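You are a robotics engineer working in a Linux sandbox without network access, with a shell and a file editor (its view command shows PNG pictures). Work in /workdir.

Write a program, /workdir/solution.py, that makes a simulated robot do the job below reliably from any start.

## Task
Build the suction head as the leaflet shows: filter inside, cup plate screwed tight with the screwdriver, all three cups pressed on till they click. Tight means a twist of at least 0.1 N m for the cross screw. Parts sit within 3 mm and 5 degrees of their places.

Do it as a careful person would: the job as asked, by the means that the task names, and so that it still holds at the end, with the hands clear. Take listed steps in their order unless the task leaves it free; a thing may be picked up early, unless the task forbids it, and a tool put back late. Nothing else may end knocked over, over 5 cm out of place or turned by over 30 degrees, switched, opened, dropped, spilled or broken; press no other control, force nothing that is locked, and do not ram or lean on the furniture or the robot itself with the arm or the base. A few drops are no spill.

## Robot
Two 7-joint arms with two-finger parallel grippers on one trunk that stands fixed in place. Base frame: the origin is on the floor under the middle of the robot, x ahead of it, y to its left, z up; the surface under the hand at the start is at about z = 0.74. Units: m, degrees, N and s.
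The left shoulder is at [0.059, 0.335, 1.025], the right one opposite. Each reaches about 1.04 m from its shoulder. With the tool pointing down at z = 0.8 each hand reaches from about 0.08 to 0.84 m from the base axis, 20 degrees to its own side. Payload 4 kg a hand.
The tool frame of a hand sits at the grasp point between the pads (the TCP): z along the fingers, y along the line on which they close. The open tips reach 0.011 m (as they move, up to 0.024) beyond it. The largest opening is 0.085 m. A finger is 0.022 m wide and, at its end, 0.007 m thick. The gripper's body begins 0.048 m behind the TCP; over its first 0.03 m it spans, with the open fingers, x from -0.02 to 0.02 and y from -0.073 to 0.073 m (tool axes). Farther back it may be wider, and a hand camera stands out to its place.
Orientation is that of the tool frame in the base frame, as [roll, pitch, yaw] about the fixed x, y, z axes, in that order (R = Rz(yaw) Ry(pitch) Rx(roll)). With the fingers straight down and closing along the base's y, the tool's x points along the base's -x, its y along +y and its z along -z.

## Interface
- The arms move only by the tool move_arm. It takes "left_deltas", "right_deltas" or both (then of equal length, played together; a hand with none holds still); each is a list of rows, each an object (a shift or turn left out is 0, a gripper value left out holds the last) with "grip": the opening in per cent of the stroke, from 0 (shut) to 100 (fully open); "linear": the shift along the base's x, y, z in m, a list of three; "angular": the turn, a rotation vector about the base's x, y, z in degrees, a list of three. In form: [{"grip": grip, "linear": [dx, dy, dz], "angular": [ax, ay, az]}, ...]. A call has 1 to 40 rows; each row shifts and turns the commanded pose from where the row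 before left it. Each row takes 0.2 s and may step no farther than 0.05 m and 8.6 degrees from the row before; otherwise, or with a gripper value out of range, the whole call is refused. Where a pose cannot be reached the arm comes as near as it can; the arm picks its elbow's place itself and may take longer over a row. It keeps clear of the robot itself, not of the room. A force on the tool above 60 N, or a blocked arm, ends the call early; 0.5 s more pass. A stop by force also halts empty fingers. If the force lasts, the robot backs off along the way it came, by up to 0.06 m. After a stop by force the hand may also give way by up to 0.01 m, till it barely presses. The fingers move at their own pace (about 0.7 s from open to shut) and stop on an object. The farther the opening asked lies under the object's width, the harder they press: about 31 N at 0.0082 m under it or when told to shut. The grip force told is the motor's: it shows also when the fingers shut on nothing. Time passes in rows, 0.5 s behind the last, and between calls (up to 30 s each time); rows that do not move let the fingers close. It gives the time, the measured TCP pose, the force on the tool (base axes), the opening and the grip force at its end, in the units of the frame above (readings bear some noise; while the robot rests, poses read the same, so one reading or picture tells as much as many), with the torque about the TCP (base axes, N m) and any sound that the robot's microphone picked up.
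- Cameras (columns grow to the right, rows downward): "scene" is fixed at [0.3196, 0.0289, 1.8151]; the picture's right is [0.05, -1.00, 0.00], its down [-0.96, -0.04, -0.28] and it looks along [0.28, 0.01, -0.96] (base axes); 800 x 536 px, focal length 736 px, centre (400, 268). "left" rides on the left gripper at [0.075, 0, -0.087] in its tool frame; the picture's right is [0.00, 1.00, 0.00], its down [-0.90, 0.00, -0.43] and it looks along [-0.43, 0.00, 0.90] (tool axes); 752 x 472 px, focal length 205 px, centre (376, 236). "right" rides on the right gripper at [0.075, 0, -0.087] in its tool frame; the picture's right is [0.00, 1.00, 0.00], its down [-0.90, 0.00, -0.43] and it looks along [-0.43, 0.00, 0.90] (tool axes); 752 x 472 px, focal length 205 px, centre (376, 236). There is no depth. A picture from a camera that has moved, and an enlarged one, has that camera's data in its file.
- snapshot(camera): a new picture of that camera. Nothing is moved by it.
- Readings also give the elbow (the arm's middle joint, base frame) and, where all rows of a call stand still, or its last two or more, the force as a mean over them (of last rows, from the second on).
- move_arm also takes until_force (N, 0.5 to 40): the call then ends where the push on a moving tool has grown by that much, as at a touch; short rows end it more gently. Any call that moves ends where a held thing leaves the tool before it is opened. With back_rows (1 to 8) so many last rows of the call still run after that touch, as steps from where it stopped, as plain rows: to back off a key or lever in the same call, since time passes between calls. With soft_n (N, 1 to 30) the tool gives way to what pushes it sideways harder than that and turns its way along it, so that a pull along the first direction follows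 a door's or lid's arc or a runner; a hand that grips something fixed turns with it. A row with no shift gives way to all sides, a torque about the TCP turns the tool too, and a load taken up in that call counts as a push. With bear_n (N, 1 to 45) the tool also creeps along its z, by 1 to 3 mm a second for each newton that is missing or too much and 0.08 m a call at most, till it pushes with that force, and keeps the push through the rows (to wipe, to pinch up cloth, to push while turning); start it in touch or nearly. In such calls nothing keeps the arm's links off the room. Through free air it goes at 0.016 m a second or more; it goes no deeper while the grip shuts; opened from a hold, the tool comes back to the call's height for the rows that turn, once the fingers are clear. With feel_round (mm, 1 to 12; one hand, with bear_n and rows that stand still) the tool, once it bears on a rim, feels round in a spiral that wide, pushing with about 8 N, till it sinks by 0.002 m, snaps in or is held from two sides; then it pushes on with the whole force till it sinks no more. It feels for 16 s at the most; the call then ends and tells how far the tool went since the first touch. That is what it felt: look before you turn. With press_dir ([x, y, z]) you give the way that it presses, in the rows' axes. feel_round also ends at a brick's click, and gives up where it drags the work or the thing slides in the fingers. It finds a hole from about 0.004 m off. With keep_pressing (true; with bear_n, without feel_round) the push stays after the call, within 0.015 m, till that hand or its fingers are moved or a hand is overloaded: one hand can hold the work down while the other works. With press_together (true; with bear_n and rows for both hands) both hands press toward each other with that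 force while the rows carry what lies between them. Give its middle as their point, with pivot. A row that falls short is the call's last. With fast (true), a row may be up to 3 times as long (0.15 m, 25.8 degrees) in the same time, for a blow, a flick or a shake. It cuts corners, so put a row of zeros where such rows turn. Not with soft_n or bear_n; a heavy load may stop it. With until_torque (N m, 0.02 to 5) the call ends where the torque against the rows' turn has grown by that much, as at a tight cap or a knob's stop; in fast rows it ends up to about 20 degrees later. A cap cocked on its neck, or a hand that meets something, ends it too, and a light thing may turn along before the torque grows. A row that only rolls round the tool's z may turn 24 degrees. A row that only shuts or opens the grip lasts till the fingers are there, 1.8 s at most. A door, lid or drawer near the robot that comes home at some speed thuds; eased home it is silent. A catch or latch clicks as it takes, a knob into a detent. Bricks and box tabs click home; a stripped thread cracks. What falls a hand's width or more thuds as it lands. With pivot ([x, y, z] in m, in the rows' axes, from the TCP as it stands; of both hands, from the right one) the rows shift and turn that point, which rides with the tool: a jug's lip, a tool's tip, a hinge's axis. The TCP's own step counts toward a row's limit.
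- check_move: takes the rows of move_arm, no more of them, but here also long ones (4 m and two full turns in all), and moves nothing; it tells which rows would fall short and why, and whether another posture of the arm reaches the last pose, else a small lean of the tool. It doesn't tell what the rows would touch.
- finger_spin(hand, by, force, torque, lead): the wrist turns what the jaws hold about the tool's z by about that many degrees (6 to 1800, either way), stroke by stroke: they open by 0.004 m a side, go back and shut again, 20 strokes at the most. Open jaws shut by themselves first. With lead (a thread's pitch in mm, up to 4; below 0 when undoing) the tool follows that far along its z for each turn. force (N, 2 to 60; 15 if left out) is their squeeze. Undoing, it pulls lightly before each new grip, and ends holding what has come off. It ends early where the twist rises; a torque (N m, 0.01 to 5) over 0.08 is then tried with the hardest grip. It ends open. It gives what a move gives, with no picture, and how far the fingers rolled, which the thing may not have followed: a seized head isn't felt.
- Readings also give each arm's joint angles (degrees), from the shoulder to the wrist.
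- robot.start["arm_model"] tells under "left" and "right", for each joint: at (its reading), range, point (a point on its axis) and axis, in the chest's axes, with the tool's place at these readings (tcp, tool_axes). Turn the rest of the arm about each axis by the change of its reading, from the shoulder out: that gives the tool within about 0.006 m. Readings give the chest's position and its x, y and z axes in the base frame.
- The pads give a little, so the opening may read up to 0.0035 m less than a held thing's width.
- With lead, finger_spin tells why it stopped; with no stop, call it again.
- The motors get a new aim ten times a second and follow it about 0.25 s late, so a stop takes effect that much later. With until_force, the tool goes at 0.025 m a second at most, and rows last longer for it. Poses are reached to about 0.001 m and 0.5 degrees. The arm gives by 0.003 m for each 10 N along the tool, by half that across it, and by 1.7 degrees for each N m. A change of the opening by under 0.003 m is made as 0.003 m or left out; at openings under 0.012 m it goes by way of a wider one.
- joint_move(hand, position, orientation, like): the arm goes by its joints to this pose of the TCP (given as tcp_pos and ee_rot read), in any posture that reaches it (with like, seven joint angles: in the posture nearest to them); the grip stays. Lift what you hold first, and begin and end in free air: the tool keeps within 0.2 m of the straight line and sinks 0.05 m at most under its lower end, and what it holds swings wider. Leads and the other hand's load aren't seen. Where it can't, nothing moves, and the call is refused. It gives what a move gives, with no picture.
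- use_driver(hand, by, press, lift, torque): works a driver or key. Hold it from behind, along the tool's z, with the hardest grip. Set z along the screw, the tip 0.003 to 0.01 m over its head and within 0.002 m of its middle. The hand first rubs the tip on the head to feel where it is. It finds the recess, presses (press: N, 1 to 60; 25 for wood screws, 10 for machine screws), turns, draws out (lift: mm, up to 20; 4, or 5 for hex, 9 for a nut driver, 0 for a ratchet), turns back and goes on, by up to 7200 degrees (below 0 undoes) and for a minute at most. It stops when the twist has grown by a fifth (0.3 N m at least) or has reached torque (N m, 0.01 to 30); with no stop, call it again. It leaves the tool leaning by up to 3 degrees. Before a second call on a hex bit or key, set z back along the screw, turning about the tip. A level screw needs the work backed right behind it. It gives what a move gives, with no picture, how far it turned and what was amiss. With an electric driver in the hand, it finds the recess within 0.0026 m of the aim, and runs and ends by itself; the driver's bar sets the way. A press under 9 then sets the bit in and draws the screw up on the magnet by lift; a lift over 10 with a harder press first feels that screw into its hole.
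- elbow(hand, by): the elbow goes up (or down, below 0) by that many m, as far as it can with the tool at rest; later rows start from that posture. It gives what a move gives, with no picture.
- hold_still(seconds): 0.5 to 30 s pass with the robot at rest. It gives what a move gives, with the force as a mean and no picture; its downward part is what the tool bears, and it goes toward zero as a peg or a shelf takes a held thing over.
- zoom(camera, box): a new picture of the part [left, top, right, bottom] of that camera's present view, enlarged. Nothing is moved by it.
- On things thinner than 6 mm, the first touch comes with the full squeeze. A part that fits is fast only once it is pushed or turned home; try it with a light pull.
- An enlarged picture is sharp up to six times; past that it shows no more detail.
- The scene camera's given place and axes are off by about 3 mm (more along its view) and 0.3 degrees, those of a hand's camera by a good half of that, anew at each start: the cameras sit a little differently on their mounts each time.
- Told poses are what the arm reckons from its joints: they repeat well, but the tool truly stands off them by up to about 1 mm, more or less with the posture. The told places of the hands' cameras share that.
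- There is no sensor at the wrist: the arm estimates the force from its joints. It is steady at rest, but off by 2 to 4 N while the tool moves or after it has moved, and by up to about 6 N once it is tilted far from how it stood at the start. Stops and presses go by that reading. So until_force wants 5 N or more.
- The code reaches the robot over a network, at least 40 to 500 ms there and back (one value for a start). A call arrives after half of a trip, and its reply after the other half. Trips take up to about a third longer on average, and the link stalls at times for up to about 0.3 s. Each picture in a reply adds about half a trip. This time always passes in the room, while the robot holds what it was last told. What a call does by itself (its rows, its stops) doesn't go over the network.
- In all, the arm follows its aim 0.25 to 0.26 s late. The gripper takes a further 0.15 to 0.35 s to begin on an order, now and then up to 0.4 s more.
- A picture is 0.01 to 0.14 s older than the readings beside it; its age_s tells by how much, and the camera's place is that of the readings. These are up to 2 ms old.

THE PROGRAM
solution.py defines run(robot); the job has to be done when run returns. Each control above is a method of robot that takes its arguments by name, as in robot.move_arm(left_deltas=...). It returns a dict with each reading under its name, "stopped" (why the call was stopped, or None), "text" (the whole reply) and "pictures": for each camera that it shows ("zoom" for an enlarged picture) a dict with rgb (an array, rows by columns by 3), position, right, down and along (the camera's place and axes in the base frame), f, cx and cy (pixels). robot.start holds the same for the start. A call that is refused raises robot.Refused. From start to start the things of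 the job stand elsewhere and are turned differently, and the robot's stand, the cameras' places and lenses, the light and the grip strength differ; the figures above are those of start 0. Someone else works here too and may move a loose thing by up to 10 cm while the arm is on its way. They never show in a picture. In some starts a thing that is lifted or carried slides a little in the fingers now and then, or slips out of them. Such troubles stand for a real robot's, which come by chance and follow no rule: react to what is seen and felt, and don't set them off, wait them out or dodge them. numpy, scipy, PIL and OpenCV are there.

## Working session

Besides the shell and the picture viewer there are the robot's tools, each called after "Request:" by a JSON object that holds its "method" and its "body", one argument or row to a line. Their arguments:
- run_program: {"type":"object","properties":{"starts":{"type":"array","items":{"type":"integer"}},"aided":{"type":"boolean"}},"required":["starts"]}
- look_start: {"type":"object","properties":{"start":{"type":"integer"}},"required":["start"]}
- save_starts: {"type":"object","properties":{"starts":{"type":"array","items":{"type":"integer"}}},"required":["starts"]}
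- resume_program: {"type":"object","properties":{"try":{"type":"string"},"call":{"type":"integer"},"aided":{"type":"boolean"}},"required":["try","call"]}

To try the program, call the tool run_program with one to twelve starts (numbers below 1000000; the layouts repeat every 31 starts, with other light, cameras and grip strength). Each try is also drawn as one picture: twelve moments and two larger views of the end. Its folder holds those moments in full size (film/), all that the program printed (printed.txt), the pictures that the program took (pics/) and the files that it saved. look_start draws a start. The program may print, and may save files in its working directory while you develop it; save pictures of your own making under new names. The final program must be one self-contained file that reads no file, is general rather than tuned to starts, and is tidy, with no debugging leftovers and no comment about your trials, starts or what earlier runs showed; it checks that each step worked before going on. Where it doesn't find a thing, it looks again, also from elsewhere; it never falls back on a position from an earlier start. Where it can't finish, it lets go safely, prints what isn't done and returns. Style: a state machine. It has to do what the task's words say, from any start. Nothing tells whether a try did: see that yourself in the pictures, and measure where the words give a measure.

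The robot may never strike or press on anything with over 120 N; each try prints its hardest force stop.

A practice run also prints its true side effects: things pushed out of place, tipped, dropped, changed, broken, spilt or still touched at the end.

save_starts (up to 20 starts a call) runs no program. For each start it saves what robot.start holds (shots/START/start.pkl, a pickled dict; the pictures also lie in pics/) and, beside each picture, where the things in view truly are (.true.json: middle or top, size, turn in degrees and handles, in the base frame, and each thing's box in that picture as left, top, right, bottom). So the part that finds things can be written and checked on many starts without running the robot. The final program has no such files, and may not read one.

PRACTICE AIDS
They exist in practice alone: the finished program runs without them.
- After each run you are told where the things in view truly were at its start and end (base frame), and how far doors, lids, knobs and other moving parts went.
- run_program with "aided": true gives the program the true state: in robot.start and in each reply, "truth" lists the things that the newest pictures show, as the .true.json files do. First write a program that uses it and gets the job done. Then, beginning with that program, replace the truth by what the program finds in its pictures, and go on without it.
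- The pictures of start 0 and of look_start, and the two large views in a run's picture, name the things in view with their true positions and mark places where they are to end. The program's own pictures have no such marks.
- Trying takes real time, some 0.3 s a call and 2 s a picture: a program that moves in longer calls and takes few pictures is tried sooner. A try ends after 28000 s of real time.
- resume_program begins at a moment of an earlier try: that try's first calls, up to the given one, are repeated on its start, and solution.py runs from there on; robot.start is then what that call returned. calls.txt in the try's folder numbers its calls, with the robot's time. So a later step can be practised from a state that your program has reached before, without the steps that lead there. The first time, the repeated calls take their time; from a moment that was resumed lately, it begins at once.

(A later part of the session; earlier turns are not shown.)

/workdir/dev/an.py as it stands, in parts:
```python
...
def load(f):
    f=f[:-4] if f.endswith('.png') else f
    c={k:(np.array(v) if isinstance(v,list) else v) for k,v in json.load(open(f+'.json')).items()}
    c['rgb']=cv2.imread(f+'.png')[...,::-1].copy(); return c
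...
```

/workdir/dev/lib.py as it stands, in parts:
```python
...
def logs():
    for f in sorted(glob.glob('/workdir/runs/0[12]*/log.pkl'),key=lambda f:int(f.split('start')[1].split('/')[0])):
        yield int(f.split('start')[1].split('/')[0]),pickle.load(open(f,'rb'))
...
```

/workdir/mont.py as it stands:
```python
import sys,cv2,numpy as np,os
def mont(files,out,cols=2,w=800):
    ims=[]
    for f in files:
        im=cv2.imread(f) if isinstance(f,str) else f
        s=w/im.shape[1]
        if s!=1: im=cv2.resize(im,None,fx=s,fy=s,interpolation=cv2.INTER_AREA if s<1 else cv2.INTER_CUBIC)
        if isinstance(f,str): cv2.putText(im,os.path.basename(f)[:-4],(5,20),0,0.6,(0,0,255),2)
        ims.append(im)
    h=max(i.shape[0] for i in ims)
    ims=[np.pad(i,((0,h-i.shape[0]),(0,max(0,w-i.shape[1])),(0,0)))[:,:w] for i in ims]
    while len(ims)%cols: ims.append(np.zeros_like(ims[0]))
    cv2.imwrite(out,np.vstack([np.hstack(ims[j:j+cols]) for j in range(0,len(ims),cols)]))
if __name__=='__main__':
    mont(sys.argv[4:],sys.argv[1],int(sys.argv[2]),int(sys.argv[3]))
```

```bash
cd /workdir && cat src/20_vision.py src/30_arm.py
```

```text
# ----------------------------------------------------------------------- vision

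SHADES = {"grey": (1 / 3, 1 / 3, 1 / 3), "dark": (-1 / 3, -1 / 3, -1 / 3), "blue": (-1.5, 0, 1.5),
          "orange": (2, -1.5, -0.5), "red": (3, -3, 0), "green": (-2.5, 5, -2.5), "brass": (1, 1, -2)}


def smooth(image, sigma):
    return cv2.GaussianBlur(image.astype(np.float32), (0, 0), sigma)


class View:
    """A picture with its camera. Its colours are scaled so that the table is near 1."""

    def __init__(self, picture, white, error=0.0, hidden=()):
        self.rgb = picture["rgb"].astype(np.float32) / np.float32(white)
        self.position = np.asarray(picture["position"], float) + error
        self.axes = np.array([picture[k] for k in ("right", "down", "along")], float)
        self.f, self.centre = picture["f"], np.array([picture["cx"], picture["cy"]]) - 0.5
        self.size = np.array(self.rgb.shape[1::-1])
        self.hidden = list(hidden)
        self.shades = {}

    def shade(self, name):
        """The picture with its colours mixed so that one kind of surface stands out."""
        if name not in self.shades:
            self.shades[name] = self.roughness() if name == "rough" else self.rgb @ np.float32(SHADES[name])
        return self.shades[name]

    def tint(self, name):
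        """Like shade, but the same in light and shadow."""
        return smooth(self.shade(name), 0.8) / (smooth(self.rgb.max(axis=2), 0.8) + 0.06)

    def roughness(self):
        """Fine detail on colourless surfaces: a screw has it, the table and shadows have not."""
        grey = self.shade("grey")
        detail = smooth(np.abs(smooth(grey, 0.8) - smooth(grey, 2.2)), 1.4) / (smooth(grey, 15) + 0.05)
        detail = np.maximum(detail - 1.2 * np.median(detail), 0)
        coloured = (np.abs(self.tint("blue")) > 0.5) | (self.tint("green") > 0.6)
        return detail / (detail + 0.008) * (smooth(coloured, 3.5) < 0.06)

    def project(self, points):
        d = (np.asarray(points) - self.position) @ self.axes.T
        return self.centre + self.f * d[..., :2] / np.maximum(d[..., 2:], 0.005)

    def at_height(self, pixel, z):
        ray = np.append((np.asarray(pixel) - self.centre) / self.f, 1) @ self.axes
        return self.position + ray * (z - self.position[2]) / ray[2]

    def scale(self, point):
        """Pixels per metre at a point."""
        return self.f / max(0.005, (point - self.position) @ self.axes[2])

    def shows(self, points, margin=3):
        uv = self.project(points)
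        return np.all((uv > margin) & (uv < self.size - 1 - margin), axis=-1)

    def sample(self, name, points):
        uv = self.project(points)
        return map_coordinates(self.shade(name), [uv[..., 1], uv[..., 0]], order=1, mode="nearest")

    def cover(self, solids):
        """The pixels that these solids cover."""
        mask = np.zeros(self.size[::-1], np.uint8)
        for solid in solids:
            corners = np.clip(self.project(solid), -2e4, 2e4).round().astype(np.int32)
            cv2.fillConvexPoly(mask, cv2.convexHull(corners), 1)
        return mask > 0

    def spots(self, mask, z, least, most):
        """The middles of the mask's blobs whose inner radius lies within bounds, at height z."""
        depth = cv2.distanceTransform(mask.astype(np.uint8), cv2.DIST_L2, 5)
        peaks = np.argwhere((depth > 0) & (depth == cv2.dilate(depth, np.ones((5, 5)))))
        found, taken = [], []
        for v, u in sorted(peaks, key=lambda p: -depth[p[0], p[1]])[:1500]:
            point = self.at_height((u, v), z)
            radius = depth[v, u] / self.scale(point)
            if radius >= least and all(apart(point, p) > 1.6 * r for p, r in taken):
                taken.append((point, radius))
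                if radius <= most:
                    found.append(point)
        return found

    def hull(self, solid):
        """A convex solid's corners on its outline, their pixels, and its edges' outward normals."""
        uv = self.project(solid)
        order = cv2.convexHull(uv.astype(np.float32), returnPoints=False)[:, 0]
        edges = np.roll(uv[order], -1, axis=0) - uv[order]
        keep = np.linalg.norm(edges, axis=1) > 1e-6
        return solid[order][keep], uv[order][keep], unit(edges[keep]) @ [[0, -1], [1, 0]]

    def outline(self, solids, hidden=(), count=160):
        """Points on the visible outline of a union of convex solids, and its normals in the picture."""
        hulls = [self.hull(s) for s in [*solids, *hidden, *self.hidden]]
        points, normals = [], []
        spans = [np.linalg.norm(np.roll(uv, -1, axis=0) - uv, axis=1) for _, uv, _ in hulls[:len(solids)]]
        spacing = sum(s.sum() for s in spans) / (3 * count)
        for i, span in enumerate(spans):
            corners, _, outward = hulls[i]
            ends = np.cumsum(span)
            way = np.arange(spacing / 2, ends[-1], spacing)
            k = np.searchsorted(ends, way)
            back = ((ends[k] - way) / span[k])[:, None]
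            p = back * corners[k] + (1 - back) * np.roll(corners, -1, axis=0)[k]
            uv, free = self.project(p) + 0.1 * outward[k], self.shows(p)
            for j, (_, pixels, sides) in enumerate(hulls):
                if j != i and len(pixels) > 2:
                    free &= (uv @ sides.T - np.sum(pixels * sides, axis=1)).max(axis=1) > 0
            points.append(p[free])
            normals.append(outward[k][free])
        points, normals = np.vstack(points), np.vstack(normals)
        every = max(1, len(points) // count)
        return points[::every], normals[::every]


class Edges:
    """Tells how well an outline, moved in many ways, lies on the edges of one picture."""

    def __init__(self, view, name, points, normals, doubt):
        self.view, self.points, self.normals, self.signed = view, points, normals, name != "grey"
        scale = view.scale(points.mean(axis=0))
        blur = max(1.1, 0.4 * doubt * scale, 0.0007 * scale if name == "rough" else 0)
        uv = view.project(points)
        border = 3 * (doubt * scale + blur) + 4
        self.corner = np.maximum(uv.min(axis=0) - border, 0).astype(int)
        right, bottom = (uv.max(axis=0) + border).astype(int)
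        part = smooth(view.shade(name)[self.corner[1]:bottom, self.corner[0]:right], blur)
        self.slopes = np.dstack(np.gradient(part)[::-1]).astype(np.float32) * np.float32(2.5 * np.hypot(blur, 1.3))

    def strength(self, points):
        uv = (self.view.project(points) - self.corner).astype(np.float32)
        slope = cv2.remap(self.slopes, uv[..., 0], uv[..., 1], cv2.INTER_CUBIC)
        across = -np.sum(slope * self.normals, axis=-1)
        along = slope[..., 0] * self.normals[:, 1] - slope[..., 1] * self.normals[:, 0]
        edge = np.maximum((across if self.signed else np.abs(across)) - 0.7 * np.abs(along), 0)
        return edge / (edge + 0.25)


def fit(views, looks, T, shift, twist=(0, 0, 0), frame=np.eye(3), hidden=(), rounds=4, tries=160):
    """Moves a model from pose T till its outlines lie on the edges of the pictures.

    looks is a list of (shade name, solids). shift and twist tell how far the pose may be off
    along and about the axes of frame. Returns the pose and its quality, from 0 to 1.
    """
    random = np.random.default_rng(0)
    leeway = np.r_[shift, np.radians(twist)]
    size = max(np.linalg.norm(s, axis=1).max() for _, solids in looks for s in solids)
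    mean, spread, quality = np.zeros(6), np.diag((leeway > 0) * 1.0), 0.0

    def placed(x):
        change = np.atleast_2d(x) * leeway
        return Rotation.from_rotvec(change[:, 3:] @ frame.T).as_matrix() @ T[:3, :3], origin(T) + change[:, :3] @ frame.T

    doubt = max(max(shift), 0.5 * size * leeway[3:].max())
    for _ in range(rounds):
        now = pose(*[a[0] for a in placed(mean)][::-1])
        edges = []
        for view, (name, solids) in itertools.product(views, looks):
            points, normals = view.outline(moved(now, solids), hidden)
            if len(points) >= 12:
                edges.append((Edges(view, name, points, normals, doubt), apply(inverse(now), points)))
        if not edges:
            return T, 0.0
        for _ in range(4):
            x = mean + random.standard_normal((tries, 6)) @ spread
            x[0] = mean
            R, p = placed(x)
            marks = np.mean([e.strength(local @ R.transpose(0, 2, 1) + p[:, None]).mean(axis=1) for e, local in edges], 0)
            best = x[np.argsort(-marks * (1 - 0.006 * np.sum(x ** 2, axis=1)))[:tries // 8]]
            values, vectors = np.linalg.eigh(np.cov(best.T) + np.outer(best.mean(0) - mean, best.mean(0) - mean) / 2)
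            mean, spread, quality = best.mean(axis=0), (vectors * np.sqrt(np.maximum(values, 0))).T, marks.max()
        doubt /= 3
        spread = 1.3 * spread + np.diag(leeway > 0) * 0.3 * doubt / max(max(shift), 1e-4)
    return pose(*[a[0] for a in placed(mean)][::-1]), float(quality)


# ------------------------------------------------------------------------- arms

STROKE = 0.085
WRIST = 0.3095
CAMERA_PLACE = np.array([0.075, 0, -0.087])
CAMERA_LOOK = unit([-0.43, 0, 0.90])


def fingertip(opening):
    """How far the fingertips reach beyond the TCP."""
    return 0.024 - 0.057 * (1 - np.sqrt(1 - (opening / 0.114 - 0.088) ** 2))


def hand_boxes(opening):
    """The hand as boxes (low corner, high corner) in the tool frame; the fingers come first."""
    tip, w = fingertip(opening), opening / 2
    finger = [((-0.011, w, tip - 0.006), (0.011, w + 0.0075, tip)),
              ((-0.0115, w, tip - 0.034), (0.0115, w + 0.014, tip - 0.006)),
              ((-0.02, w, tip - 0.058), (0.02, w + 0.032, tip - 0.034)),
              ((-0.02, w, -0.095), (0.02, max(0.063, w + 0.031), tip - 0.052))]
    mirrored = [((a[0], -b[1], a[2]), (b[0], -a[1], b[2])) for a, b in finger]
    body = [((-0.022, -0.04, -0.08), (0.022, 0.04, -0.048)),
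            ((-0.04, -0.042, -0.15), (0.04, 0.042, -0.078)),
            ((0.04, -0.02, -0.125), (0.1, 0.02, -0.078)),
            ((-0.07, -0.05, -0.2), (0.085, 0.05, -0.135)),
            ((-0.05, -0.05, -0.36), (0.05, 0.05, -0.2))]
    return np.array(finger + mirrored + body)


def hand_solids(T, opening):
    return moved(T, [box(*b.T) for b in hand_boxes(opening)])


class Arm:
    """One arm: its readings, its commanded pose and its moves."""

    def __init__(self, robot, name, readings):
        self.robot, self.name, self.readings = robot, name, readings
        self.side = 1 if name == "left" else -1
        self.shoulder = np.array([0.059, 0.335 * self.side, 1.025])
        self.camera_error = np.zeros(3)
        self.aim = self.pose
        self.yaw = self.unwound(self.aim)

    def read(self, key):
        return self.readings[f"{self.name}_{key}"]

    @property
    def pose(self):
        return pose(self.read("tcp_pos"), Rotation.from_euler("xyz", self.read("ee_rot"), degrees=True).as_matrix())

    @property
    def opening(self):
        return self.read("opening")

    def outward(self, point):
        """The level direction from the shoulder to a point."""
        return unit((point - self.shoulder) * [1, 1, 0])

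    def stretch(self, T):
        """The distance from the shoulder to the wrist at this tool pose."""
        return float(np.linalg.norm(origin(backed(T, WRIST)) - self.shoulder))

    def middle_yaw(self, T):
        """The yaw at which the last joint stands in the middle of its range."""
        return bearing(self.outward(origin(backed(T, WRIST)))) + 163 * self.side

    def unwound(self, T):
        """The yaw of T, counted within the last joint's range."""
        middle = self.middle_yaw(T)
        return middle + wrap(yaw_and_lean(T[:3, :3])[0] - middle)

    def reaches(self, T, stretch=0.722):
        return 0.26 < self.stretch(T) < stretch and abs(self.unwound(T) - self.middle_yaw(T)) < 162

    def path(self, goals, step=0.045, turn_step=8.0):
        """Poses in short steps from the commanded pose through the goals, and the last yaw."""
        poses, T, yaw = [], self.aim, self.yaw
        for goal in goals:
            lean = yaw_and_lean(T[:3, :3])[1]
            new_yaw, new_lean = yaw_and_lean(goal[:3, :3])
            new_yaw = yaw + wrap(new_yaw - yaw)
            if abs(new_yaw - yaw) > 20:
                new_yaw = self.unwound(goal)
            way = origin(goal) - origin(T)
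            twist = abs(new_yaw - yaw) + np.linalg.norm(new_lean - lean)
            n = int(max(1, np.ceil(np.linalg.norm(way) / step), np.ceil(twist / turn_step)))
            poses += [pose(origin(T) + k * way, tool_axes(yaw + k * (new_yaw - yaw), lean + k * (new_lean - lean)))
                      for k in np.arange(1, n + 1) / n]
            T, yaw = goal, new_yaw
        return poses, yaw

    def rows(self, poses):
        return [{"linear": (origin(b) - origin(a)).tolist(),
                 "angular": Rotation.from_matrix(b[:3, :3] @ a[:3, :3].T).as_rotvec(degrees=True).tolist()}
                for a, b in zip([self.aim] + poses, poses)]

    def can_follow(self, goals):
        """Asks the robot whether the whole way through the goals is in reach."""
        for coarseness in (1, 2, 4):
            poses, _ = self.path(goals, 0.15 * coarseness, 30 * coarseness)
            if len(poses) <= 40:
                break
        try:
            reply = self.robot.check_move(**{self.name + "_deltas": self.rows(poses)})
        except self.robot.Refused:
            return False
        return "every row is in reach" in reply["text"]

    def call(self, tool, **arguments):
        try:
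            reply = getattr(self.robot, tool)(**arguments)
        except self.robot.Refused as refusal:
            raise Setback(f"the robot refused {tool}: {refusal}")
        self.readings.update(reply)
        return reply

    def play(self, rows, **options):
        return self.call("move_arm", **{self.name + "_deltas": rows}, **options)

    def resync(self):
        """Takes the measured pose as the commanded one, as the robot does after a stop."""
        self.aim = self.pose
        self.yaw += wrap(yaw_and_lean(self.aim[:3, :3])[0] - self.yaw)

    def move(self, *goals, step=0.045, turn_step=8.0, **options):
        """Moves through the goals; returns why it was stopped, or None."""
        poses, yaw = self.path(goals, step, turn_step)
        for first in range(0, len(poses), 40):
            part = poses[first:first + 40]
            reply = self.play(self.rows(part), **options)
            short = np.linalg.norm(origin(self.pose) - origin(part[-1])) > 0.004 \
                or max(angle(self.pose[:3, k], part[-1][:3, k]) for k in (0, 2)) > 2.5
            if reply["stopped"] or short:
                self.resync()
                self.yaw = self.unwound(self.aim)
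                return reply["stopped"] or "it fell short"
            self.aim = part[-1]
        self.yaw = yaw
        return None

    def go(self, *goals, **options):
        stop = self.move(*goals, **options)
        if stop:
            raise Setback(f"the {self.name} hand was stopped: {stop}")

    def feel(self, goal, force=6.0, step=0.002):
        """Moves gently toward the goal; returns whether it touched something on the way."""
        stop = self.move(goal, step=step, until_force=force)
        if stop and "left the tool" in stop:
            raise Setback(f"the {self.name} hand lost what it held")
        return bool(stop)

    def bear(self, force, rows=8, **options):
        """Presses with this force; returns the reply's text."""
        reply = self.play([{}] * rows, bear_n=force, **options)
        self.resync()
        return reply["text"]

    def grip(self, opening):
        if self.play([{"grip": float(np.clip(100 * opening / STROKE, 0, 100))}])["stopped"]:
            self.resync()
        return self.opening
```

```bash
cd /workdir && cat src/40_bench.py dev/lib.py dev/s1.py dev/collect.py
```

```text
# -------------------------------------------------------------------- the bench

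class Relief:
    """A map of how high things stand on the table, to keep hands and loads clear of them."""
    CORNER, CELL, SHAPE = np.array([0.15, -0.7]), 0.001, (1000, 1500)
    MARGINS = (0.001, 0.003, 0.006, 0.012)

    def __init__(self, solids):
        self.maps = {0: np.full(self.SHAPE, TABLE, np.float32)}
        for solid in sorted(solids, key=lambda s: s[:, 2].max()):
            corners = ((solid[:, :2] - self.CORNER) / self.CELL)[:, ::-1].round().astype(np.int32)
            cv2.fillConvexPoly(self.maps[0], cv2.convexHull(corners), float(max(TABLE, solid[:, 2].max())))

    def height(self, points, margin=0):
        """The greatest height within the margin round each point."""
        if margin not in self.maps:
            width = 2 * int(round(margin / self.CELL)) + 1
            self.maps[margin] = cv2.dilate(self.maps[0], cv2.getStructuringElement(cv2.MORPH_ELLIPSE, (width, width)))
        cells = np.clip(((points[..., :2] - self.CORNER) / self.CELL).round(), 0, np.array(self.SHAPE) - 1).astype(int)
        return self.maps[margin][cells[..., 0], cells[..., 1]]

    def room(self, points):
        """The widest of the margins that the points keep from all that stands on the table."""
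        room = 0.0
        for margin in self.MARGINS:
            if np.any(points[..., 2] < self.height(points, margin) - 1e-4):
                break
            room = margin
        return room


def best_place(view, tint, marks, gaps, z, xs, ys, yaws):
    """The level pose at which the marks show this tint and the gaps do not, and how well."""
    image, best = np.clip(view.tint(tint), 0, 0.8), (pose(), -1.0)
    grid = np.stack([*np.meshgrid(xs, ys), np.full((len(ys), len(xs)), z)], axis=-1)

    def mean_at(points):
        pixels = [view.project(grid + p).astype(np.float32) for p in points]
        return np.mean([cv2.remap(image, uv[..., 0], uv[..., 1], cv2.INTER_LINEAR) for uv in pixels], axis=0)

    for yaw in yaws:
        match = mean_at(marks @ turn(Z, yaw).T) - mean_at(gaps @ turn(Z, yaw).T)
        if match.max() > best[1]:
            best = pose(grid[np.unravel_index(match.argmax(), match.shape)], turn(Z, yaw)), float(match.max())
    return best


def find_housing(view):
    T, match = best_place(view, "red", ring(0.0222, 0, n=16), np.vstack([ring(r, 0, n=8) for r in (0.015, 0.029)]),
                          TABLE + HOUSING_TOP, np.arange(0.35, 0.8, 0.0015), np.arange(-0.35, 0.45, 0.0015), [0])
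    return T if match > 0.2 else None


def find_leaflet(view):
    T, match = best_place(view, "blue", LEAFLET_PRINT, LEAFLET_PRINT + 0.025 * Y, TABLE,
                          np.arange(0.7, 1.1, 0.004), np.arange(-0.4, 0.55, 0.004), np.arange(-24, 25, 3))
    return T if match > 0.35 else None


class Bench:
    """What is known of the work place: the fixtures, the head so far, and the loose things."""
    LEAST_QUALITY = {AIR_FILTER: 0.3, CUP_PLATE: 0.25, SCREW: 0.28, SUCTION_CUP: 0.35, DRIVER: 0.3}

    def __init__(self, housing, leaflet):
        self.housing, self.leaflet = housing, leaflet
        self.mounted, self.loose, self.false_screws = [], [], []
        self.ground = Relief(moved(housing, BASE_PLATE + RACK))

    def fixed_solids(self):
        return moved(self.housing, BASE_PLATE + HOUSING + RACK + PEGS) + moved(self.leaflet, LEAFLET) \
            + [s for thing in self.mounted for s in thing.solids]

    def relief(self, without=None, more=()):
        return Relief(self.fixed_solids() + [s for t in self.loose if t is not without for s in t.solids] + list(more))

    def all(self, kind):
        return [thing for thing in self.loose if thing.kind is kind]

    def floors(self, point):
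        """The levels on which a thing near this point may rest."""
        return sorted({round(float(h), 4) for h in self.ground.height(point + ring(0.008, 0, n=8))})

    def recognise(self, kind, views, point, doubt, hint=None):
        """The resting pose of such a thing near the point that fits the pictures best."""
        guesses = []
        for floor in self.floors(point):
            if kind in (AIR_FILTER, SUCTION_CUP):
                guesses.append(kind.standing(point, floor))
            if kind is SUCTION_CUP:
                guesses.append(pose([*point[:2], floor + kind.length], turn(X, 180)))
            if kind is CUP_PLATE:
                guesses += [kind.standing(point, floor, hint + a) for a in (0, 120, 240)]
            elif kind is DRIVER:
                guesses += [kind.lying(point, hint, floor)]
            else:
                guesses += [kind.lying(point, a, floor) for a in range(0, 360, 45)]
        twist = 15 if hint is None else 3
        T, _ = max((self.refit(Thing(kind, T), views, doubt, twist, 3, 64) for T in guesses), key=lambda found: found[1])
        return Thing(kind, *self.refit(Thing(kind, T), views, doubt / 2, twist / 3))

    @staticmethod
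    def refit(thing, views, doubt, twist, rounds=4, tries=160):
        """Fits a thing that rests on a level surface anew; returns its pose and the quality."""
        kind = thing.kind
        if kind is not CUP_PLATE and abs(thing.axis[2]) > 0.8:
            return fit(views, kind.looks, thing.pose, (doubt, doubt, 0), rounds=rounds, tries=tries)
        to_middle = pose(kind.length / 2 * Z)
        looks = [(name, moved(inverse(to_middle), solids)) for name, solids in kind.looks]
        frame = axes(Z, X if thing.upright else thing.axis)
        T, quality = fit(views, looks, thing.pose @ to_middle, (doubt, doubt, 0),
                         (0, twist / 2 if kind is SUCTION_CUP else 0, twist), frame, rounds=rounds, tries=tries)
        return T @ inverse(to_middle), quality

    def add(self, kind, view, candidates, most):
        """Adds the best of the candidates, each a point and a hint of its direction."""
        found = [self.recognise(kind, [view], point, 0.006, hint) for point, hint in candidates[:8]]
        for thing in sorted(found, key=lambda t: -t.quality):
            if thing.quality > self.LEAST_QUALITY[kind] and len(self.all(kind)) < most \
                    and all(apart(thing.middle, other.middle) > 0.022 for other in self.all(kind)):
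                self.loose.append(thing)

    def find_coloured(self, view, arms):
        """Adds the filter, plate, cups and screwdriver that this picture shows."""
        built = [s for thing in self.mounted for s in thing.solids]
        free = ~grown(view.cover(arms + built + moved(self.leaflet, LEAFLET) + moved(self.housing, HOUSING)), 3)

        def spots(mask, height, least, most):
            return [p for p in view.spots(mask & free, TABLE + height, least, most) if on_table(p)]

        def missing(kind, total):
            return total - sum(thing.kind is kind for thing in self.mounted)

        rack = grown(view.cover(moved(self.housing, RACK + PEGS)), 5)
        warm = view.tint("orange") > np.where(rack, 0.72, 0.3)
        self.add(SUCTION_CUP, view, [(p, None) for p in spots(view.tint("blue") > 0.5, 0.03, 0.009, 0.03)],
                 missing(SUCTION_CUP, 3))
        self.add(AIR_FILTER, view, [(p, None) for p in spots(warm, 0.025, 0.011, 0.026)], missing(AIR_FILTER, 1))
        brass = spots((view.tint("brass") > 0.35) & ~rack, 0.015, 0.004, 0.013)
        self.add(CUP_PLATE, view, [((a + b) / 2 + 0.029 * np.cross(Z, unit(b - a)), bearing(b - a) - 90)
                                   for a, b in itertools.permutations(brass, 2) if abs(apart(a, b) - 0.1) < 0.01],
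                 missing(CUP_PLATE, 1))
        green = spots(view.tint("green") > 0.4, 0.017, 0.005, 0.02)
        self.add(DRIVER, view, [(a - 0.012 * unit(b - a), bearing(b - a))
                                for a, b in itertools.permutations(green, 2) if abs(apart(a, b) - 0.079) < 0.012], 1)

    def find_screws(self, view, arms):
        """Adds small marks on the bare table; a close look has to tell whether they are screws."""
        known = moved(self.housing, BASE_PLATE + HOUSING + RACK + PEGS) + moved(self.leaflet, LEAFLET) + arms
        known += [s for thing in self.mounted + self.loose if thing.kind is not SCREW for s in thing.solids]
        scale = view.scale(view.at_height((view.size - 1) / 2, TABLE))
        bare = ~grown(view.cover(known), int(0.004 * scale))
        grey = view.shade("grey")
        detail = np.minimum(np.abs(smooth(grey, 0.0005 * scale) / smooth(grey, 0.002 * scale).clip(0.1) - 1), 0.12)
        marks = smooth(detail * bare, 0.004 * scale)
        peaks = (marks == cv2.dilate(marks, np.ones((int(0.012 * scale),) * 2))) & (marks > 0.018)
        for v, u in np.argwhere(peaks):
            point = view.at_height((u, v), TABLE + 0.004)
            around = point + ring(0.019, -0.004, n=24)
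            if not (on_table(point) and view.shows(around).all()):
                continue
            us, vs = view.project(around).round().astype(int).T
            plain = (smooth(detail, 2)[vs, us] < 0.02) & (grey[vs, us] > 0.5)
            if plain.sum() >= max(8, 0.8 * bare[vs, us].sum()) \
                    and all(apart(point, p) > 0.011 for p in self.false_screws + [t.middle for t in self.all(SCREW)]):
                self.loose.append(Thing(SCREW, SCREW.lying(point, 0, TABLE), float(marks[v, u])))


def grown(mask, pixels):
    return cv2.dilate(mask.astype(np.uint8), cv2.getStructuringElement(cv2.MORPH_ELLIPSE, (2 * pixels + 1,) * 2)) > 0


def on_table(point):
    return 0.24 < point[0] < 1.0 and -0.6 < point[1] < 0.7

import glob,pickle,sys,time,json,os
sys.path.insert(0,'/workdir')
from mont import mont
for _f in sorted(glob.glob('/workdir/src/*.py')): exec(compile(open(_f).read(),_f,'exec'))
np.set_printoptions(precision=4,suppress=True,linewidth=200)
def logs():
    for f in sorted(glob.glob('/workdir/runs/0[12]*/log.pkl'),key=lambda f:int(f.split('start')[1].split('/')[0])):
        yield int(f.split('start')[1].split('/')[0]),pickle.load(open(f,'rb'))
def whites(log):
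    w={}
    for l in log:
        if l['tag']=='fingers': w[l['cam']]=np.median(l['pic']['rgb'][:250,250:500].reshape(-1,3),0)
        if l['tag']=='tile' and 'scene' not in w: w['scene']=np.median(l['pic']['rgb'].reshape(-1,3),0)
    return w
def draw(view,items,ctr=None,half=None,k=1):
    im=np.clip(view.rgb*150,0,255).astype(np.uint8)[...,::-1].copy()
    off=np.zeros(2)
    if ctr is not None:
        c=view.project(ctr); h=int(half*view.scale(ctr)); off=np.round(c)-h
        im=cv2.warpAffine(im,np.array([[1,0,-off[0]],[0,1,-off[1]]],float),(2*h,2*h)); k=k/(2*h)
    if k!=1: im=cv2.resize(im,None,fx=k,fy=k,interpolation=cv2.INTER_CUBIC)
    for solids in items:
        p,n=view.outline(solids,count=90)
        for u in (view.project(p)-off+0.5)*k-0.5: cv2.circle(im,(int(u[0]*8),int(u[1]*8)),5,(0,0,255),-1,cv2.LINE_AA,3)
    return im
from m2 import *
names={'air filter':AIR_FILTER,'cup plate':CUP_PLATE,'cross screw':SCREW,'suction cup':SUCTION_CUP,'cross screwdriver':DRIVER}
ims=[]
for s,log in logs():
    t0=time.time(); W=whites(log); v=View(log[2]['pic'],W['scene'])
    H=find_housing(v); Lf=find_leaflet(v); 
    H0=np.array([round(H[0,3]/0.05)*0.05,round((H[1,3]+0.01)/0.05)*0.05-0.01,0.815]); e=H0-origin(H)
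    B=Bench(pose(H0),shifted(Lf,e)); v=View(log[2]['pic'],W['scene'],e); t1=time.time()
    B.find_coloured(v,[]); t2=time.time()
    for l in log[3:9]: B.find_screws(View(l['pic'],W['scene'],e),[])
    out=[]
    for t in B.loose:
        tr=[u for u in log[2]['truth'] if names.get(u['name']) is t.kind]
        if not tr: out.append(t.kind.name+'?'); continue
        m=t.middle if t.kind is not CUP_PLATE else apply(t.pose,[-0.015,0,0.015])
        u=min(tr,key=lambda u:apart(u['centre'],m))
        out.append('%s %.0f/%.2f%s'%(t.kind.name[:2]+t.kind.name[-1],apart(u['centre'],m)*1000,t.quality*(10 if t.kind is SCREW else 1),'' if t.kind in(SCREW,DRIVER) else (' y%.0f'%wrap(bearing(t.pose[:3,0])-90-u['yaw']) if t.kind is CUP_PLATE else '' if abs(angle(t.axis,Z)-u['tilt'])<15 else ' TILT%d'%angle(t.axis,Z))))
    print(s,'%.1f %.1f %.1f'%(t1-t0,t2-t1,time.time()-t2),origin(B.leaflet)[:2],round(bearing(Lf[:3,0])),', '.join(out))
    ims.append(draw(v,[t.solids for t in B.loose]+[moved(B.leaflet,LEAFLET),moved(B.housing,RACK),moved(B.housing,BASE_PLATE+HOUSING)]))
mont(ims,'/workdir/v/a.png',4,500)
import sys,pickle,glob
for f in ('10_geometry','30_arm'): exec(open('/workdir/src/%s.py'%f).read())
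np.set_printoptions(precision=4,suppress=True,linewidth=200)
def run(robot):
    rd=dict(robot.start); L=Arm(robot,'left',rd); R=Arm(robot,'right',rd); log=[]; seen=list(robot.start['truth'])
    def zoom(name,P,k,tag,arm=None,extra=None):
        if arm:
            T=arm.pose; Rm=T[:3,:3]; c=dict(position=apply(T,CAMERA_PLACE),right=Rm[:,1],along=Rm@CAMERA_LOOK,down=Rm@unit([-0.9,0,-0.43]),f=205,cx=376,cy=236); W,H=752,472
        else: c=robot.start['pictures']['scene']; W,H=800,536
        d=P-c['position']; u=c['cx']+c['f']*(d@c['right'])/(d@c['along']); v=c['cy']+c['f']*(d@c['down'])/(d@c['along'])
        w,h=W/k,H/k; l=np.clip(u-w/2,0,W-w); t=np.clip(v-h/2,0,H-h)
        r=robot.zoom(camera=name,box=[float(l),float(t),float(l+w),float(t+h)])
        seen.extend(r.get('truth',[]))
        log.append(dict(tag=tag,cam=name,pic=r['pictures']['zoom'],tool=arm.pose if arm else None,opening=arm.opening if arm else None,extra=extra,rd={k:v for k,v in rd.items() if k.startswith(('left','right'))}))
    def park(a):
        a.go(pose([*origin(a.aim)[:2],max(0.95,origin(a.aim)[2])],a.aim[:3,:3]),pose([0.25,0.5*a.side,0.95],tool_axes(90*a.side)))
    for a in (L,R):
        a.go(pose([0.36,0.24*a.side,0.95],tool_axes(30*a.side)),pose([0.36,0.24*a.side,0.86],tool_axes(30*a.side)))
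        zoom(a.name,apply(a.pose,[0,0,0]),3.0,'fingers',a)
        park(a); print(a.name,a.read('joint angles'),a.read('elbow'))
    r=robot.snapshot(camera='scene'); truth=r['truth']
    if isinstance(truth,dict): print(truth.keys()); 
    log.append(dict(tag='scene',cam='scene',pic=r['pictures']['scene'],truth=truth,rd={k:v for k,v in rd.items() if k.startswith(('left','right'))}))
    c=r['pictures']['scene']
    for x in (0.47,0.75):
        for y in (-0.2,0.15,0.45): zoom('scene',np.array([x,y,0.74]),2.2*736/c['f'],'tile')
    # housing
    res=0.001; g=(np.arange(400)-199.5)*res; XX,YY=np.meshgrid(0.6+g,0.08+g,indexing='ij'); d=np.stack([XX,YY,XX*0+0.816],-1)-c['position']
    u=c['cx']+c['f']*(d@c['right'])/(d@c['along'])-.5; v=c['cy']+c['f']*(d@c['down'])/(d@c['along'])-.5
    im=cv2.remap(np.ascontiguousarray(c['rgb']),u.astype(np.float32),v.astype(np.float32),1).astype(np.float32)
    red=(im[...,0]-im[...,1])/(im.sum(2)/3+20)
    k=np.zeros((71,71),np.float32); rr=np.hypot(*np.mgrid[-35:36,-35:36]); k[(rr>20.5)&(rr<24)]=1; k/=k.sum(); k2=((rr>26)&(rr<30)|(rr<18)&(rr>14)).astype(np.float32); k-=k2/k2.sum()
    sc=cv2.filter2D(np.clip(red,-0.1,0.35),-1,k); i,j=np.unravel_index(sc.argmax(),sc.shape); H=np.array([XX[i,j],YY[i,j],0.815]); print('H',H)
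    for yaw in (0,90,180,270):
        L.go(pose(H+[0,0,0.07],tool_axes(yaw))); zoom('left',H,3,'housing',L,H)
    def look(P,tag,t):
        global cur
        a=min((L,R),key=lambda a:apart(a.shoulder,P))
        if cur[0] is not a: park(cur[0]); cur[0]=a
        out=a.outward(P)
        for side in (-1,1):
            yaw=bearing(out)+a.side*25 if side<0 else bearing(out)+a.side*110
            Rm=tool_axes(yaw); look=Rm@unit([-0.3,0,0.95])
            T=pose([0,0,0],Rm); camz=0.985
            cam=P-look*(camz-P[2])/-look[2]
            T=pose(cam-Rm@CAMERA_PLACE,Rm)
            while a.stretch(T)>0.71 or origin(T)[0]>H[0]+0.13: T=shifted(T,-0.01*out)
            a.go(T); zoom(a.name,P,{'cross screw':6,'suction cup':4.5,'air filter':4.5}.get(tag,2.2),tag,a,t)
    global cur; cur=[L]
    things=[]
    for t in list(truth)+seen[::-1]:
        if not any(t['name']==u['name'] and apart(t['centre'],u['centre'])<0.01 for u in things): things.append(t)
    log[2]['truth']=things
    things=[t for t in things if t['name'] in ('cross screw','suction cup','air filter','cup plate','cross screwdriver')]
    for t in sorted(things,key=lambda t:-t['centre'][1]): look(np.array(t['centre']),t['name'],t)
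    pickle.dump(log,open('log.pkl','wb'))
```

View /workdir/start0/pics/000_scene.png

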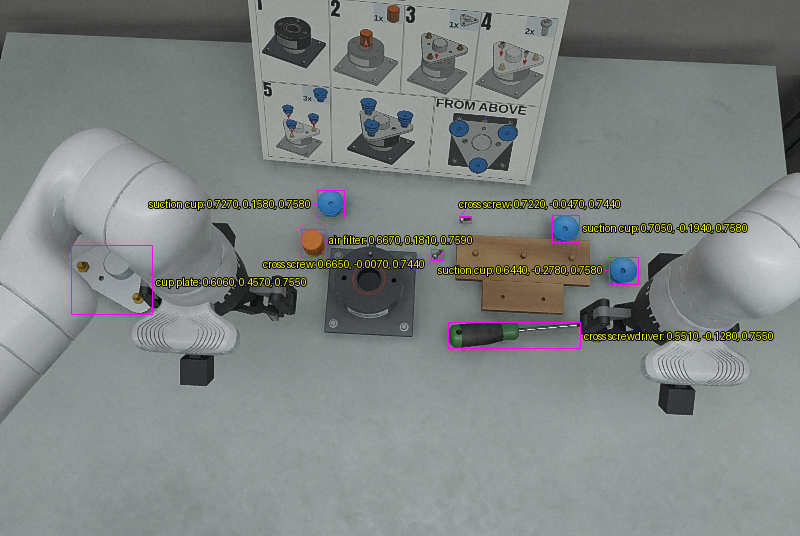

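```bash
cd /workdir && ls runs v shots && cat dev/base.py dev/m1.py && cat shots/0/pics/*scene*.true.json | head -c 5000
```

```text
runs:
003_start0
004_start0
005_start0
006_start0
007_start0
008_start0
009_start0
010_start0
011_start0
012_start0
013_start0
014_start0
015_start0
016_start0
017_start0
018_start0
019_start3
020_start0
020_start1
020_start11
020_start12
020_start15
020_start16
020_start2
020_start20
020_start4
020_start6
020_start7
020_start9

shots:
0
1
10
11
12
13
14
15
16
17
18
19
2
20
3
4
5
6
7
8
9

v:
a.png
b.png
m0.png
m1.png
m2.png
s1.png
s10.png
s11.png
s12.png
s13.png
s14.png
s15.png
s16.png
s17.png
s18.png
s19.png
s2.png
s20.png
s3.png
s4.png
s5.png
s6.png
s7.png
s8.png
s9.png
import numpy as np, cv2, time, pickle
from scipy.spatial.transform import Rotation as Rot
np.set_printoptions(precision=4,suppress=True,linewidth=200)
DOWN=np.diag([-1.,1.,-1.])
def rot(axis,deg):
    a=np.asarray(axis,float); return Rot.from_rotvec(a/np.linalg.norm(a)*np.radians(deg)).as_matrix()
def down(yaw=0): return rot([0,0,1],yaw)@DOWN
class B:
    def __init__(s,robot):
        s.r=robot; s.st=dict(robot.start); s.n=0; s.cmd={h:s.pose(h) for h in('left','right')}
    def upd(s,r):
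        s.n+=1
        for k,v in r.items():
            s.st[k]=v
        if r.get('stopped'): print('STOPPED',r['stopped'][:110])
        return r
    def pose(s,h):
        return np.array(s.st[h+'_tcp_pos']),Rot.from_euler('xyz',s.st[h+'_ee_rot'],degrees=True).as_matrix()
    def rows(s,h,p,R,step=0.04,ang=8,grip=None):
        p0,R0=s.cmd[h]
        if p is None:p=p0
        if R is None:R=R0
        d=np.asarray(p)-p0; w=Rot.from_matrix(R@R0.T).as_rotvec(degrees=True)
        n=int(max(1,np.ceil(np.linalg.norm(d)/step),np.ceil(np.linalg.norm(w)/ang)))
        s.cmd[h]=(np.array(p,float),R)
        row={'linear':(d/n).tolist(),'angular':(w/n).tolist()}
        if grip is not None: row['grip']=float(np.clip(grip/0.085*100,0,100))
        return [row]*n
    def go(s,h,p=None,R=None,grip=None,step=0.04,ang=8,**kw):
        rows=s.rows(h,p,R,step,ang,grip)
        for i in range(0,len(rows),40):
            r=s.upd(s.r.move_arm(**{h+'_deltas':rows[i:i+40]},**kw))
            if r['stopped']:break
        if r['stopped'] or kw.get('bear_n') or np.linalg.norm(s.pose(h)[0]-s.cmd[h][0])>0.004:
            if not r['stopped']: print('resync',s.pose(h)[0]-s.cmd[h][0],extra(r))
            s.cmd[h]=s.pose(h)
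        return r
    def call(s,name,**kw):
        r=s.upd(getattr(s.r,name)(**kw)); h=kw.get('hand')
        if h: s.cmd[h]=s.pose(h); s.show(h,name)
        print(extra(r)); return r
    def grip(s,h,w):
        return s.upd(s.r.move_arm(**{h+'_deltas':[{'grip':float(np.clip(w/0.085*100,0,100))}]}))
    def show(s,h,tag=''):
        print(tag,'#%d'%s.n,h,s.st[h+'_tcp_pos'],s.st[h+'_ee_rot'],'F',s.st[h+'_wrist_force'],'T',s.st[h+'_torque'],'open',s.st[h+'_opening'],s.st[h+'_gripper_force'],'q',s.st[h+'_joint angles'])
    def snap(s,c):
        r=s.upd(s.r.snapshot(camera=c)); return r['pictures'][c]
    def cam(s,c):
        if c=='scene': return pickle.load(open('/workdir/shots/0/start.pkl','rb'))['pictures']['scene'] 
        p,R=s.pose(c)
        return dict(position=p+R@[0.075,0,-0.087],right=R@[0,1,0],down=R@[-0.9026,0,-0.4305],along=R@[-0.4305,0,0.9026],f=204.7,cx=376,cy=236)
    def zoom(s,c,P,k=6):
        cam=s.cam(c); u,v=proj(cam,P)
        W,H=(800,536) if c=='scene' else (752,472)
        w,h=W/k,H/k
        l=np.clip(u-w/2,0,W-w); t=np.clip(v-h/2,0,H-h)
        r=s.upd(s.r.zoom(camera=c,box=[float(l),float(t),float(l+w),float(t+h)])); return r['pictures']['zoom']
def proj(c,P):
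    d=np.asarray(P,float)-c['position']; z=d@c['along']
    return np.stack([c['cx']+c['f']*(d@c['right'])/z,c['cy']+c['f']*(d@c['down'])/z],-1)
def ray(c,uv):
    uv=np.asarray(uv,float)
    return np.asarray(c['along'])+((uv[...,:1]-c['cx'])*np.asarray(c['right'])+(uv[...,1:]-c['cy'])*np.asarray(c['down']))/c['f']
def onz(c,uv,z):
    d=ray(c,uv); return c['position']+d*(z-c['position'][2])/d[...,2:]
def tip(w):
    s=-0.088+w/2/0.057
    return 0.024-0.057*(1-np.sqrt(1-s*s))
def frame(z,x):
    z=np.asarray(z,float);z=z/np.linalg.norm(z);x=np.asarray(x,float);x=x-z*(x@z);x/=np.linalg.norm(x)
    return np.stack([x,np.cross(z,x),z],1)
def extra(r): 
    return [l for l in r['text'].split('\n') if not l.startswith(('left_','right_','chest','t:','left joints','right joints','stopped in'))]
from lib import *
def cal(log,W):
    E={}
    for l in log:
        if l['tag']=='fingers':
            t=fingertip(0.085); c=0.0047; x=0.01087
            prof=[(s*x,t-0.0372) for s in(-1,1)]+[(s*(x-c+c*np.cos(a)),t-c+c*np.sin(a)) for a in np.radians([0,22,45,68,90]) for s in(-1,1)]
            F=[np.array([(x,s*y,z) for x,z in prof for y in (0.0425,0.049)]) for s in(-1,1)]
            T=l['tool']; T2,q=fit([View(l['pic'],W[l['cam']])],[('dark',F)],T,(0.002,0.002,0.003),frame=T[:3,:3],rounds=5); E[l['cam']]=-origin(inverse(T)@T2)
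    return E
def groups(tag,starts=None):
    for s,log in logs():
        if starts and s not in starts: continue
        W=whites(log); E=cal(log,W); L=[l for l in log if l['tag']==tag]
        n=4 if tag=='housing' else 2
        for i in range(0,len(L),n):
            yield s,L[i]['extra'],[View(l['pic'],W[l['cam']],l['tool'][:3,:3]@E[l['cam']],hand_solids(l['tool'],l['opening'])[0:3]+hand_solids(l['tool'],l['opening'])[4:7]) for l in L[i:i+n]]
if __name__=='__main__':
    ims=[]
    for s,t,vs in groups('suction cup',(11,15)):
        if not t['tilt']: continue
        best=max((fit(vs,[('blue',CUP)],pose(t['centre'],axes(heading(a)+0.3*Z,Z))@pose(-0.018*Z),(0.003,)*3,(8,8,20)) for a in range(0,360,45)),key=lambda r:r[1])
        print(s,t,apply(best[0],[0,0,.018]),best[0][:3,2],best[1])
        ims+=[draw(v,[moved(best[0],CUP)],np.array(t['centre']),0.03,500) for v in vs]
    for s,t,vs in groups('cross screwdriver',(0,12)):
        T=pose(t['centre'],axes(-heading(t['yaw'])+0.053*Z,Z))@pose(-0.102*Z)
        T,q=fit(vs,[('dark',HANDLE),('grey',BLADE)],T,(0.003,)*3,(2,2,3),rounds=5)
        print(s,t,origin(T),T[:3,2],q)
        ims+=[draw(vs[1],[moved(T,HANDLE+BLADE)],apply(T,[0,0,z]),0.06,500) for z in(0.05,0.15)]
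    for s,t,vs in groups('cup plate',(0,)):
        T=pose([*t['centre'][:2],TABLE],turn(Z,t['yaw']+90))@pose([0.015,0,0])
        T,q=fit(vs,[('brass',BRASS)],T,(0.003,)*3,(0,0,3),rounds=5); print(t,origin(T),bearing(T[:3,0]),q)
        ims+=[draw(v,[moved(T,BRASS),moved(T,TRIANGLE),moved(T,BOSS)],origin(T),0.08,500) for v in vs]
    mont(ims,'/workdir/v/a.png',4,500)
{"time_s": 0.0, "things": [{"name": "air filter", "centre": [0.667, 0.181, 0.759], "size": [0.032, 0.032, 0.038], "yaw": -29.0, "tilt": 0, "foot_top_z": [0.74, 0.778], "box": [301, 229, 325, 257]}, {"name": "cup plate", "centre": [0.606, 0.457, 0.755], "size": [0.143, 0.13, 0.03], "yaw": -56.0, "tilt": 0, "foot_top_z": [0.74, 0.77], "box": [71, 245, 152, 314]}, {"name": "cross screw", "centre": [0.722, -0.047, 0.744], "size": [0.011, 0.011, 0.018], "yaw": -29.0, "tilt": 78, "foot_top_z": [0.736, 0.753], "box": [459, 216, 471, 223]}, {"name": "cross screw", "centre": [0.665, -0.007, 0.744], "size": [0.011, 0.011, 0.018], "yaw": 11.0, "tilt": 78, "foot_top_z": [0.736, 0.753], "box": [431, 249, 443, 260]}, {"name": "suction cup", "centre": [0.644, -0.278, 0.758], "size": [0.04, 0.038, 0.036], "yaw": 31.0, "tilt": 0, "foot_top_z": [0.74, 0.776], "box": [609, 257, 638, 284]}, {"name": "suction cup", "centre": [0.727, 0.158, 0.758], "size": [0.04, 0.038, 0.036], "yaw": 92.0, "tilt": 0, "foot_top_z": [0.74, 0.776], "box": [317, 190, 344, 217]}, {"name": "suction cup", "centre": [0.705, -0.194, 0.758], "size": [0.04, 0.038, 0.036], "yaw": -172.0, "tilt": 0, "foot_top_z": [0.74, 0.776], "box": [552, 215, 579, 242]}, {"name": "cross screwdriver", "centre": [0.551, -0.128, 0.755], "size": [0.204, 0.034, 0.031], "yaw": -81.0, "tilt": 0, "foot_top_z": [0.74, 0.771], "handles": [[0.542, -0.073, 0.755]], "box": [448, 322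, 580, 348]}]}
```

```bash
cd /workdir && python3 - <<'E'
import json,glob
for s in range(21):
    things={}
    out=[]
    for f in sorted(glob.glob(f'shots/{s}/pics/*.true.json')):
        for t in json.load(open(f))['things']:
            things[(t['name'],tuple(t['centre']))]=t
    for t in things.values():
        n={'air filter':'F','cup plate':'P','cross screw':'s','suction cup':'c','cross screwdriver':'D'}.get(t['name'],t['name'])
        out.append('%s(%.2f,%.2f%s%s)'%(n,t['centre'][0],t['centre'][1],',y%d'%t['yaw'] if n in 'PD' else '',',t%d'%t['tilt'] if t['tilt'] and n!='s' else ''))
    print(s,' '.join(sorted(out)))
E
cd /workdir/dev && python3 - <<'E'
from lib import *
ims=[]
for s,log in logs():
    im=log[2]['pic']['rgb'][...,::-1].copy(); cv2.putText(im,str(s),(10,40),0,1.2,(0,0,255),2); ims.append(im)
mont(ims,'/workdir/v/a.png',3,640)
E
```

```text
0 D(0.55,-0.13,y-81) F(0.67,0.18) P(0.61,0.46,y-56) c(0.64,-0.28) c(0.70,-0.19) c(0.73,0.16) s(0.67,-0.01) s(0.72,-0.05)
1 D(0.48,-0.01,y-84) F(0.51,0.24) P(0.56,0.51,y178) c(0.57,0.04) c(0.73,0.11) c(0.77,0.05) s(0.63,0.25) s(0.91,-0.09)
2 D(0.53,-0.18,y-66) F(0.74,0.20) P(0.50,0.13,y95) c(0.48,-0.00) c(0.71,-0.29) c(0.75,0.14) s(0.65,-0.33) s(0.69,0.14)
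3 D(0.54,-0.02,y-102) F(0.77,0.29) P(0.63,0.45,y131) c(0.50,0.16) c(0.66,-0.23) c(0.77,-0.20) s(0.67,0.02) s(0.76,-0.26)
4 D(0.47,-0.12,y-123) F(0.45,0.20) P(0.71,0.24,y77) c(0.51,0.06) c(0.68,0.01) c(0.73,-0.26) s(0.75,0.07)
5 D(0.40,0.01,y-96) F(0.71,0.27) P(0.68,0.53,y-91) c(0.68,0.12) c(0.71,-0.13) c(0.75,-0.02) s(0.53,-0.07) s(0.73,0.12)
6 D(0.49,-0.06,y-59) F(0.58,0.27) P(0.58,0.44,y-150) c(0.59,0.01) c(0.64,-0.25) c(0.65,0.25) s(0.76,0.05)
7 D(0.45,-0.10,y-72) F(0.74,0.11) P(0.66,0.33,y-134) c(0.67,-0.04) c(0.68,-0.28) c(0.69,-0.17) s(0.77,-0.18) s(0.83,-0.28)
8 D(0.46,-0.27,y-96) F(0.51,-0.08) P(0.51,0.31,y-106) c(0.45,0.00) c(0.74,-0.30) c(0.76,0.04) s(0.51,-0.14) s(0.73,-0.01)
9 D(0.39,-0.10,y-123) F(0.48,0.15) P(0.64,0.27,y142) c(0.64,-0.11) c(0.70,-0.03) c(0.72,-0.15) s(0.48,0.03) s(0.65,-0.06)
10 D(0.47,-0.09,y-110) F(0.65,0.13) P(0.58,0.27,y20) c(0.60,-0.04) c(0.65,-0.31) c(0.71,-0.07) s(0.77,-0.17) s(0.79,-0.24)
11 D(0.47,-0.14,y-112) F(0.51,0.04) P(0.58,0.33,y-112) c(0.57,0.18,t67) c(0.58,-0.07) c(0.74,0.18) s(0.68,-0.29) s(0.76,0.10)
12 D(0.40,-0.06,y-57) F(0.66,0.20) P(0.68,0.40,y-58) c(0.57,-0.17) c(0.70,0.07) c(0.75,-0.01) leaflet(0.90,0.07) s(0.63,-0.28) s(0.65,-0.02)
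13 D(0.52,-0.10,y-87) F(0.54,0.14) P(0.73,0.46,y-16) c(0.66,-0.08) c(0.70,0.23) c(0.76,0.10) s(0.63,0.01) s(0.74,0.05)
14 D(0.44,-0.10,y-82) F(0.71,0.25) P(0.52,0.44,y173) c(0.47,0.07) c(0.59,-0.17) c(0.69,0.05) s(0.51,0.25) s(0.56,0.03)
15 D(0.53,-0.22,y-74) F(0.56,0.12) P(0.56,0.29,y120) c(0.53,-0.05) c(0.61,-0.15,t76) c(0.77,-0.27,t78) s(0.66,0.15) s(0.71,0.17)
16 F(0.60,0.23) P(0.53,0.36,y-164) c(0.53,0.22) c(0.61,-0.00) c(0.74,-0.14) leaflet(0.86,0.22) s(0.43,0.12) s(0.71,-0.27)
17 D(0.47,-0.16,y-120) F(0.69,0.11) P(0.72,0.41,y39) c(0.57,0.00) c(0.68,-0.12) c(0.73,0.00) s(0.66,-0.27) s(0.66,0.21)
18 D(0.40,-0.04,y-73) F(0.70,-0.00) P(0.56,0.33,y105) c(0.60,-0.11) c(0.72,-0.09) c(0.73,0.16) s(0.46,-0.20) s(0.80,-0.19)
19 D(0.40,0.06,y-104) F(0.57,0.30) P(0.44,0.34,y165) c(0.64,-0.03) c(0.67,-0.18) c(0.70,0.29) s(0.50,0.20) s(0.72,0.05)
20 D(0.51,-0.16,y-90) F(0.74,0.28) P(0.71,0.39,y-93) c(0.56,0.02) c(0.68,-0.05) c(0.78,-0.18) s(0.74,0.05) s(0.77,0.13)
```

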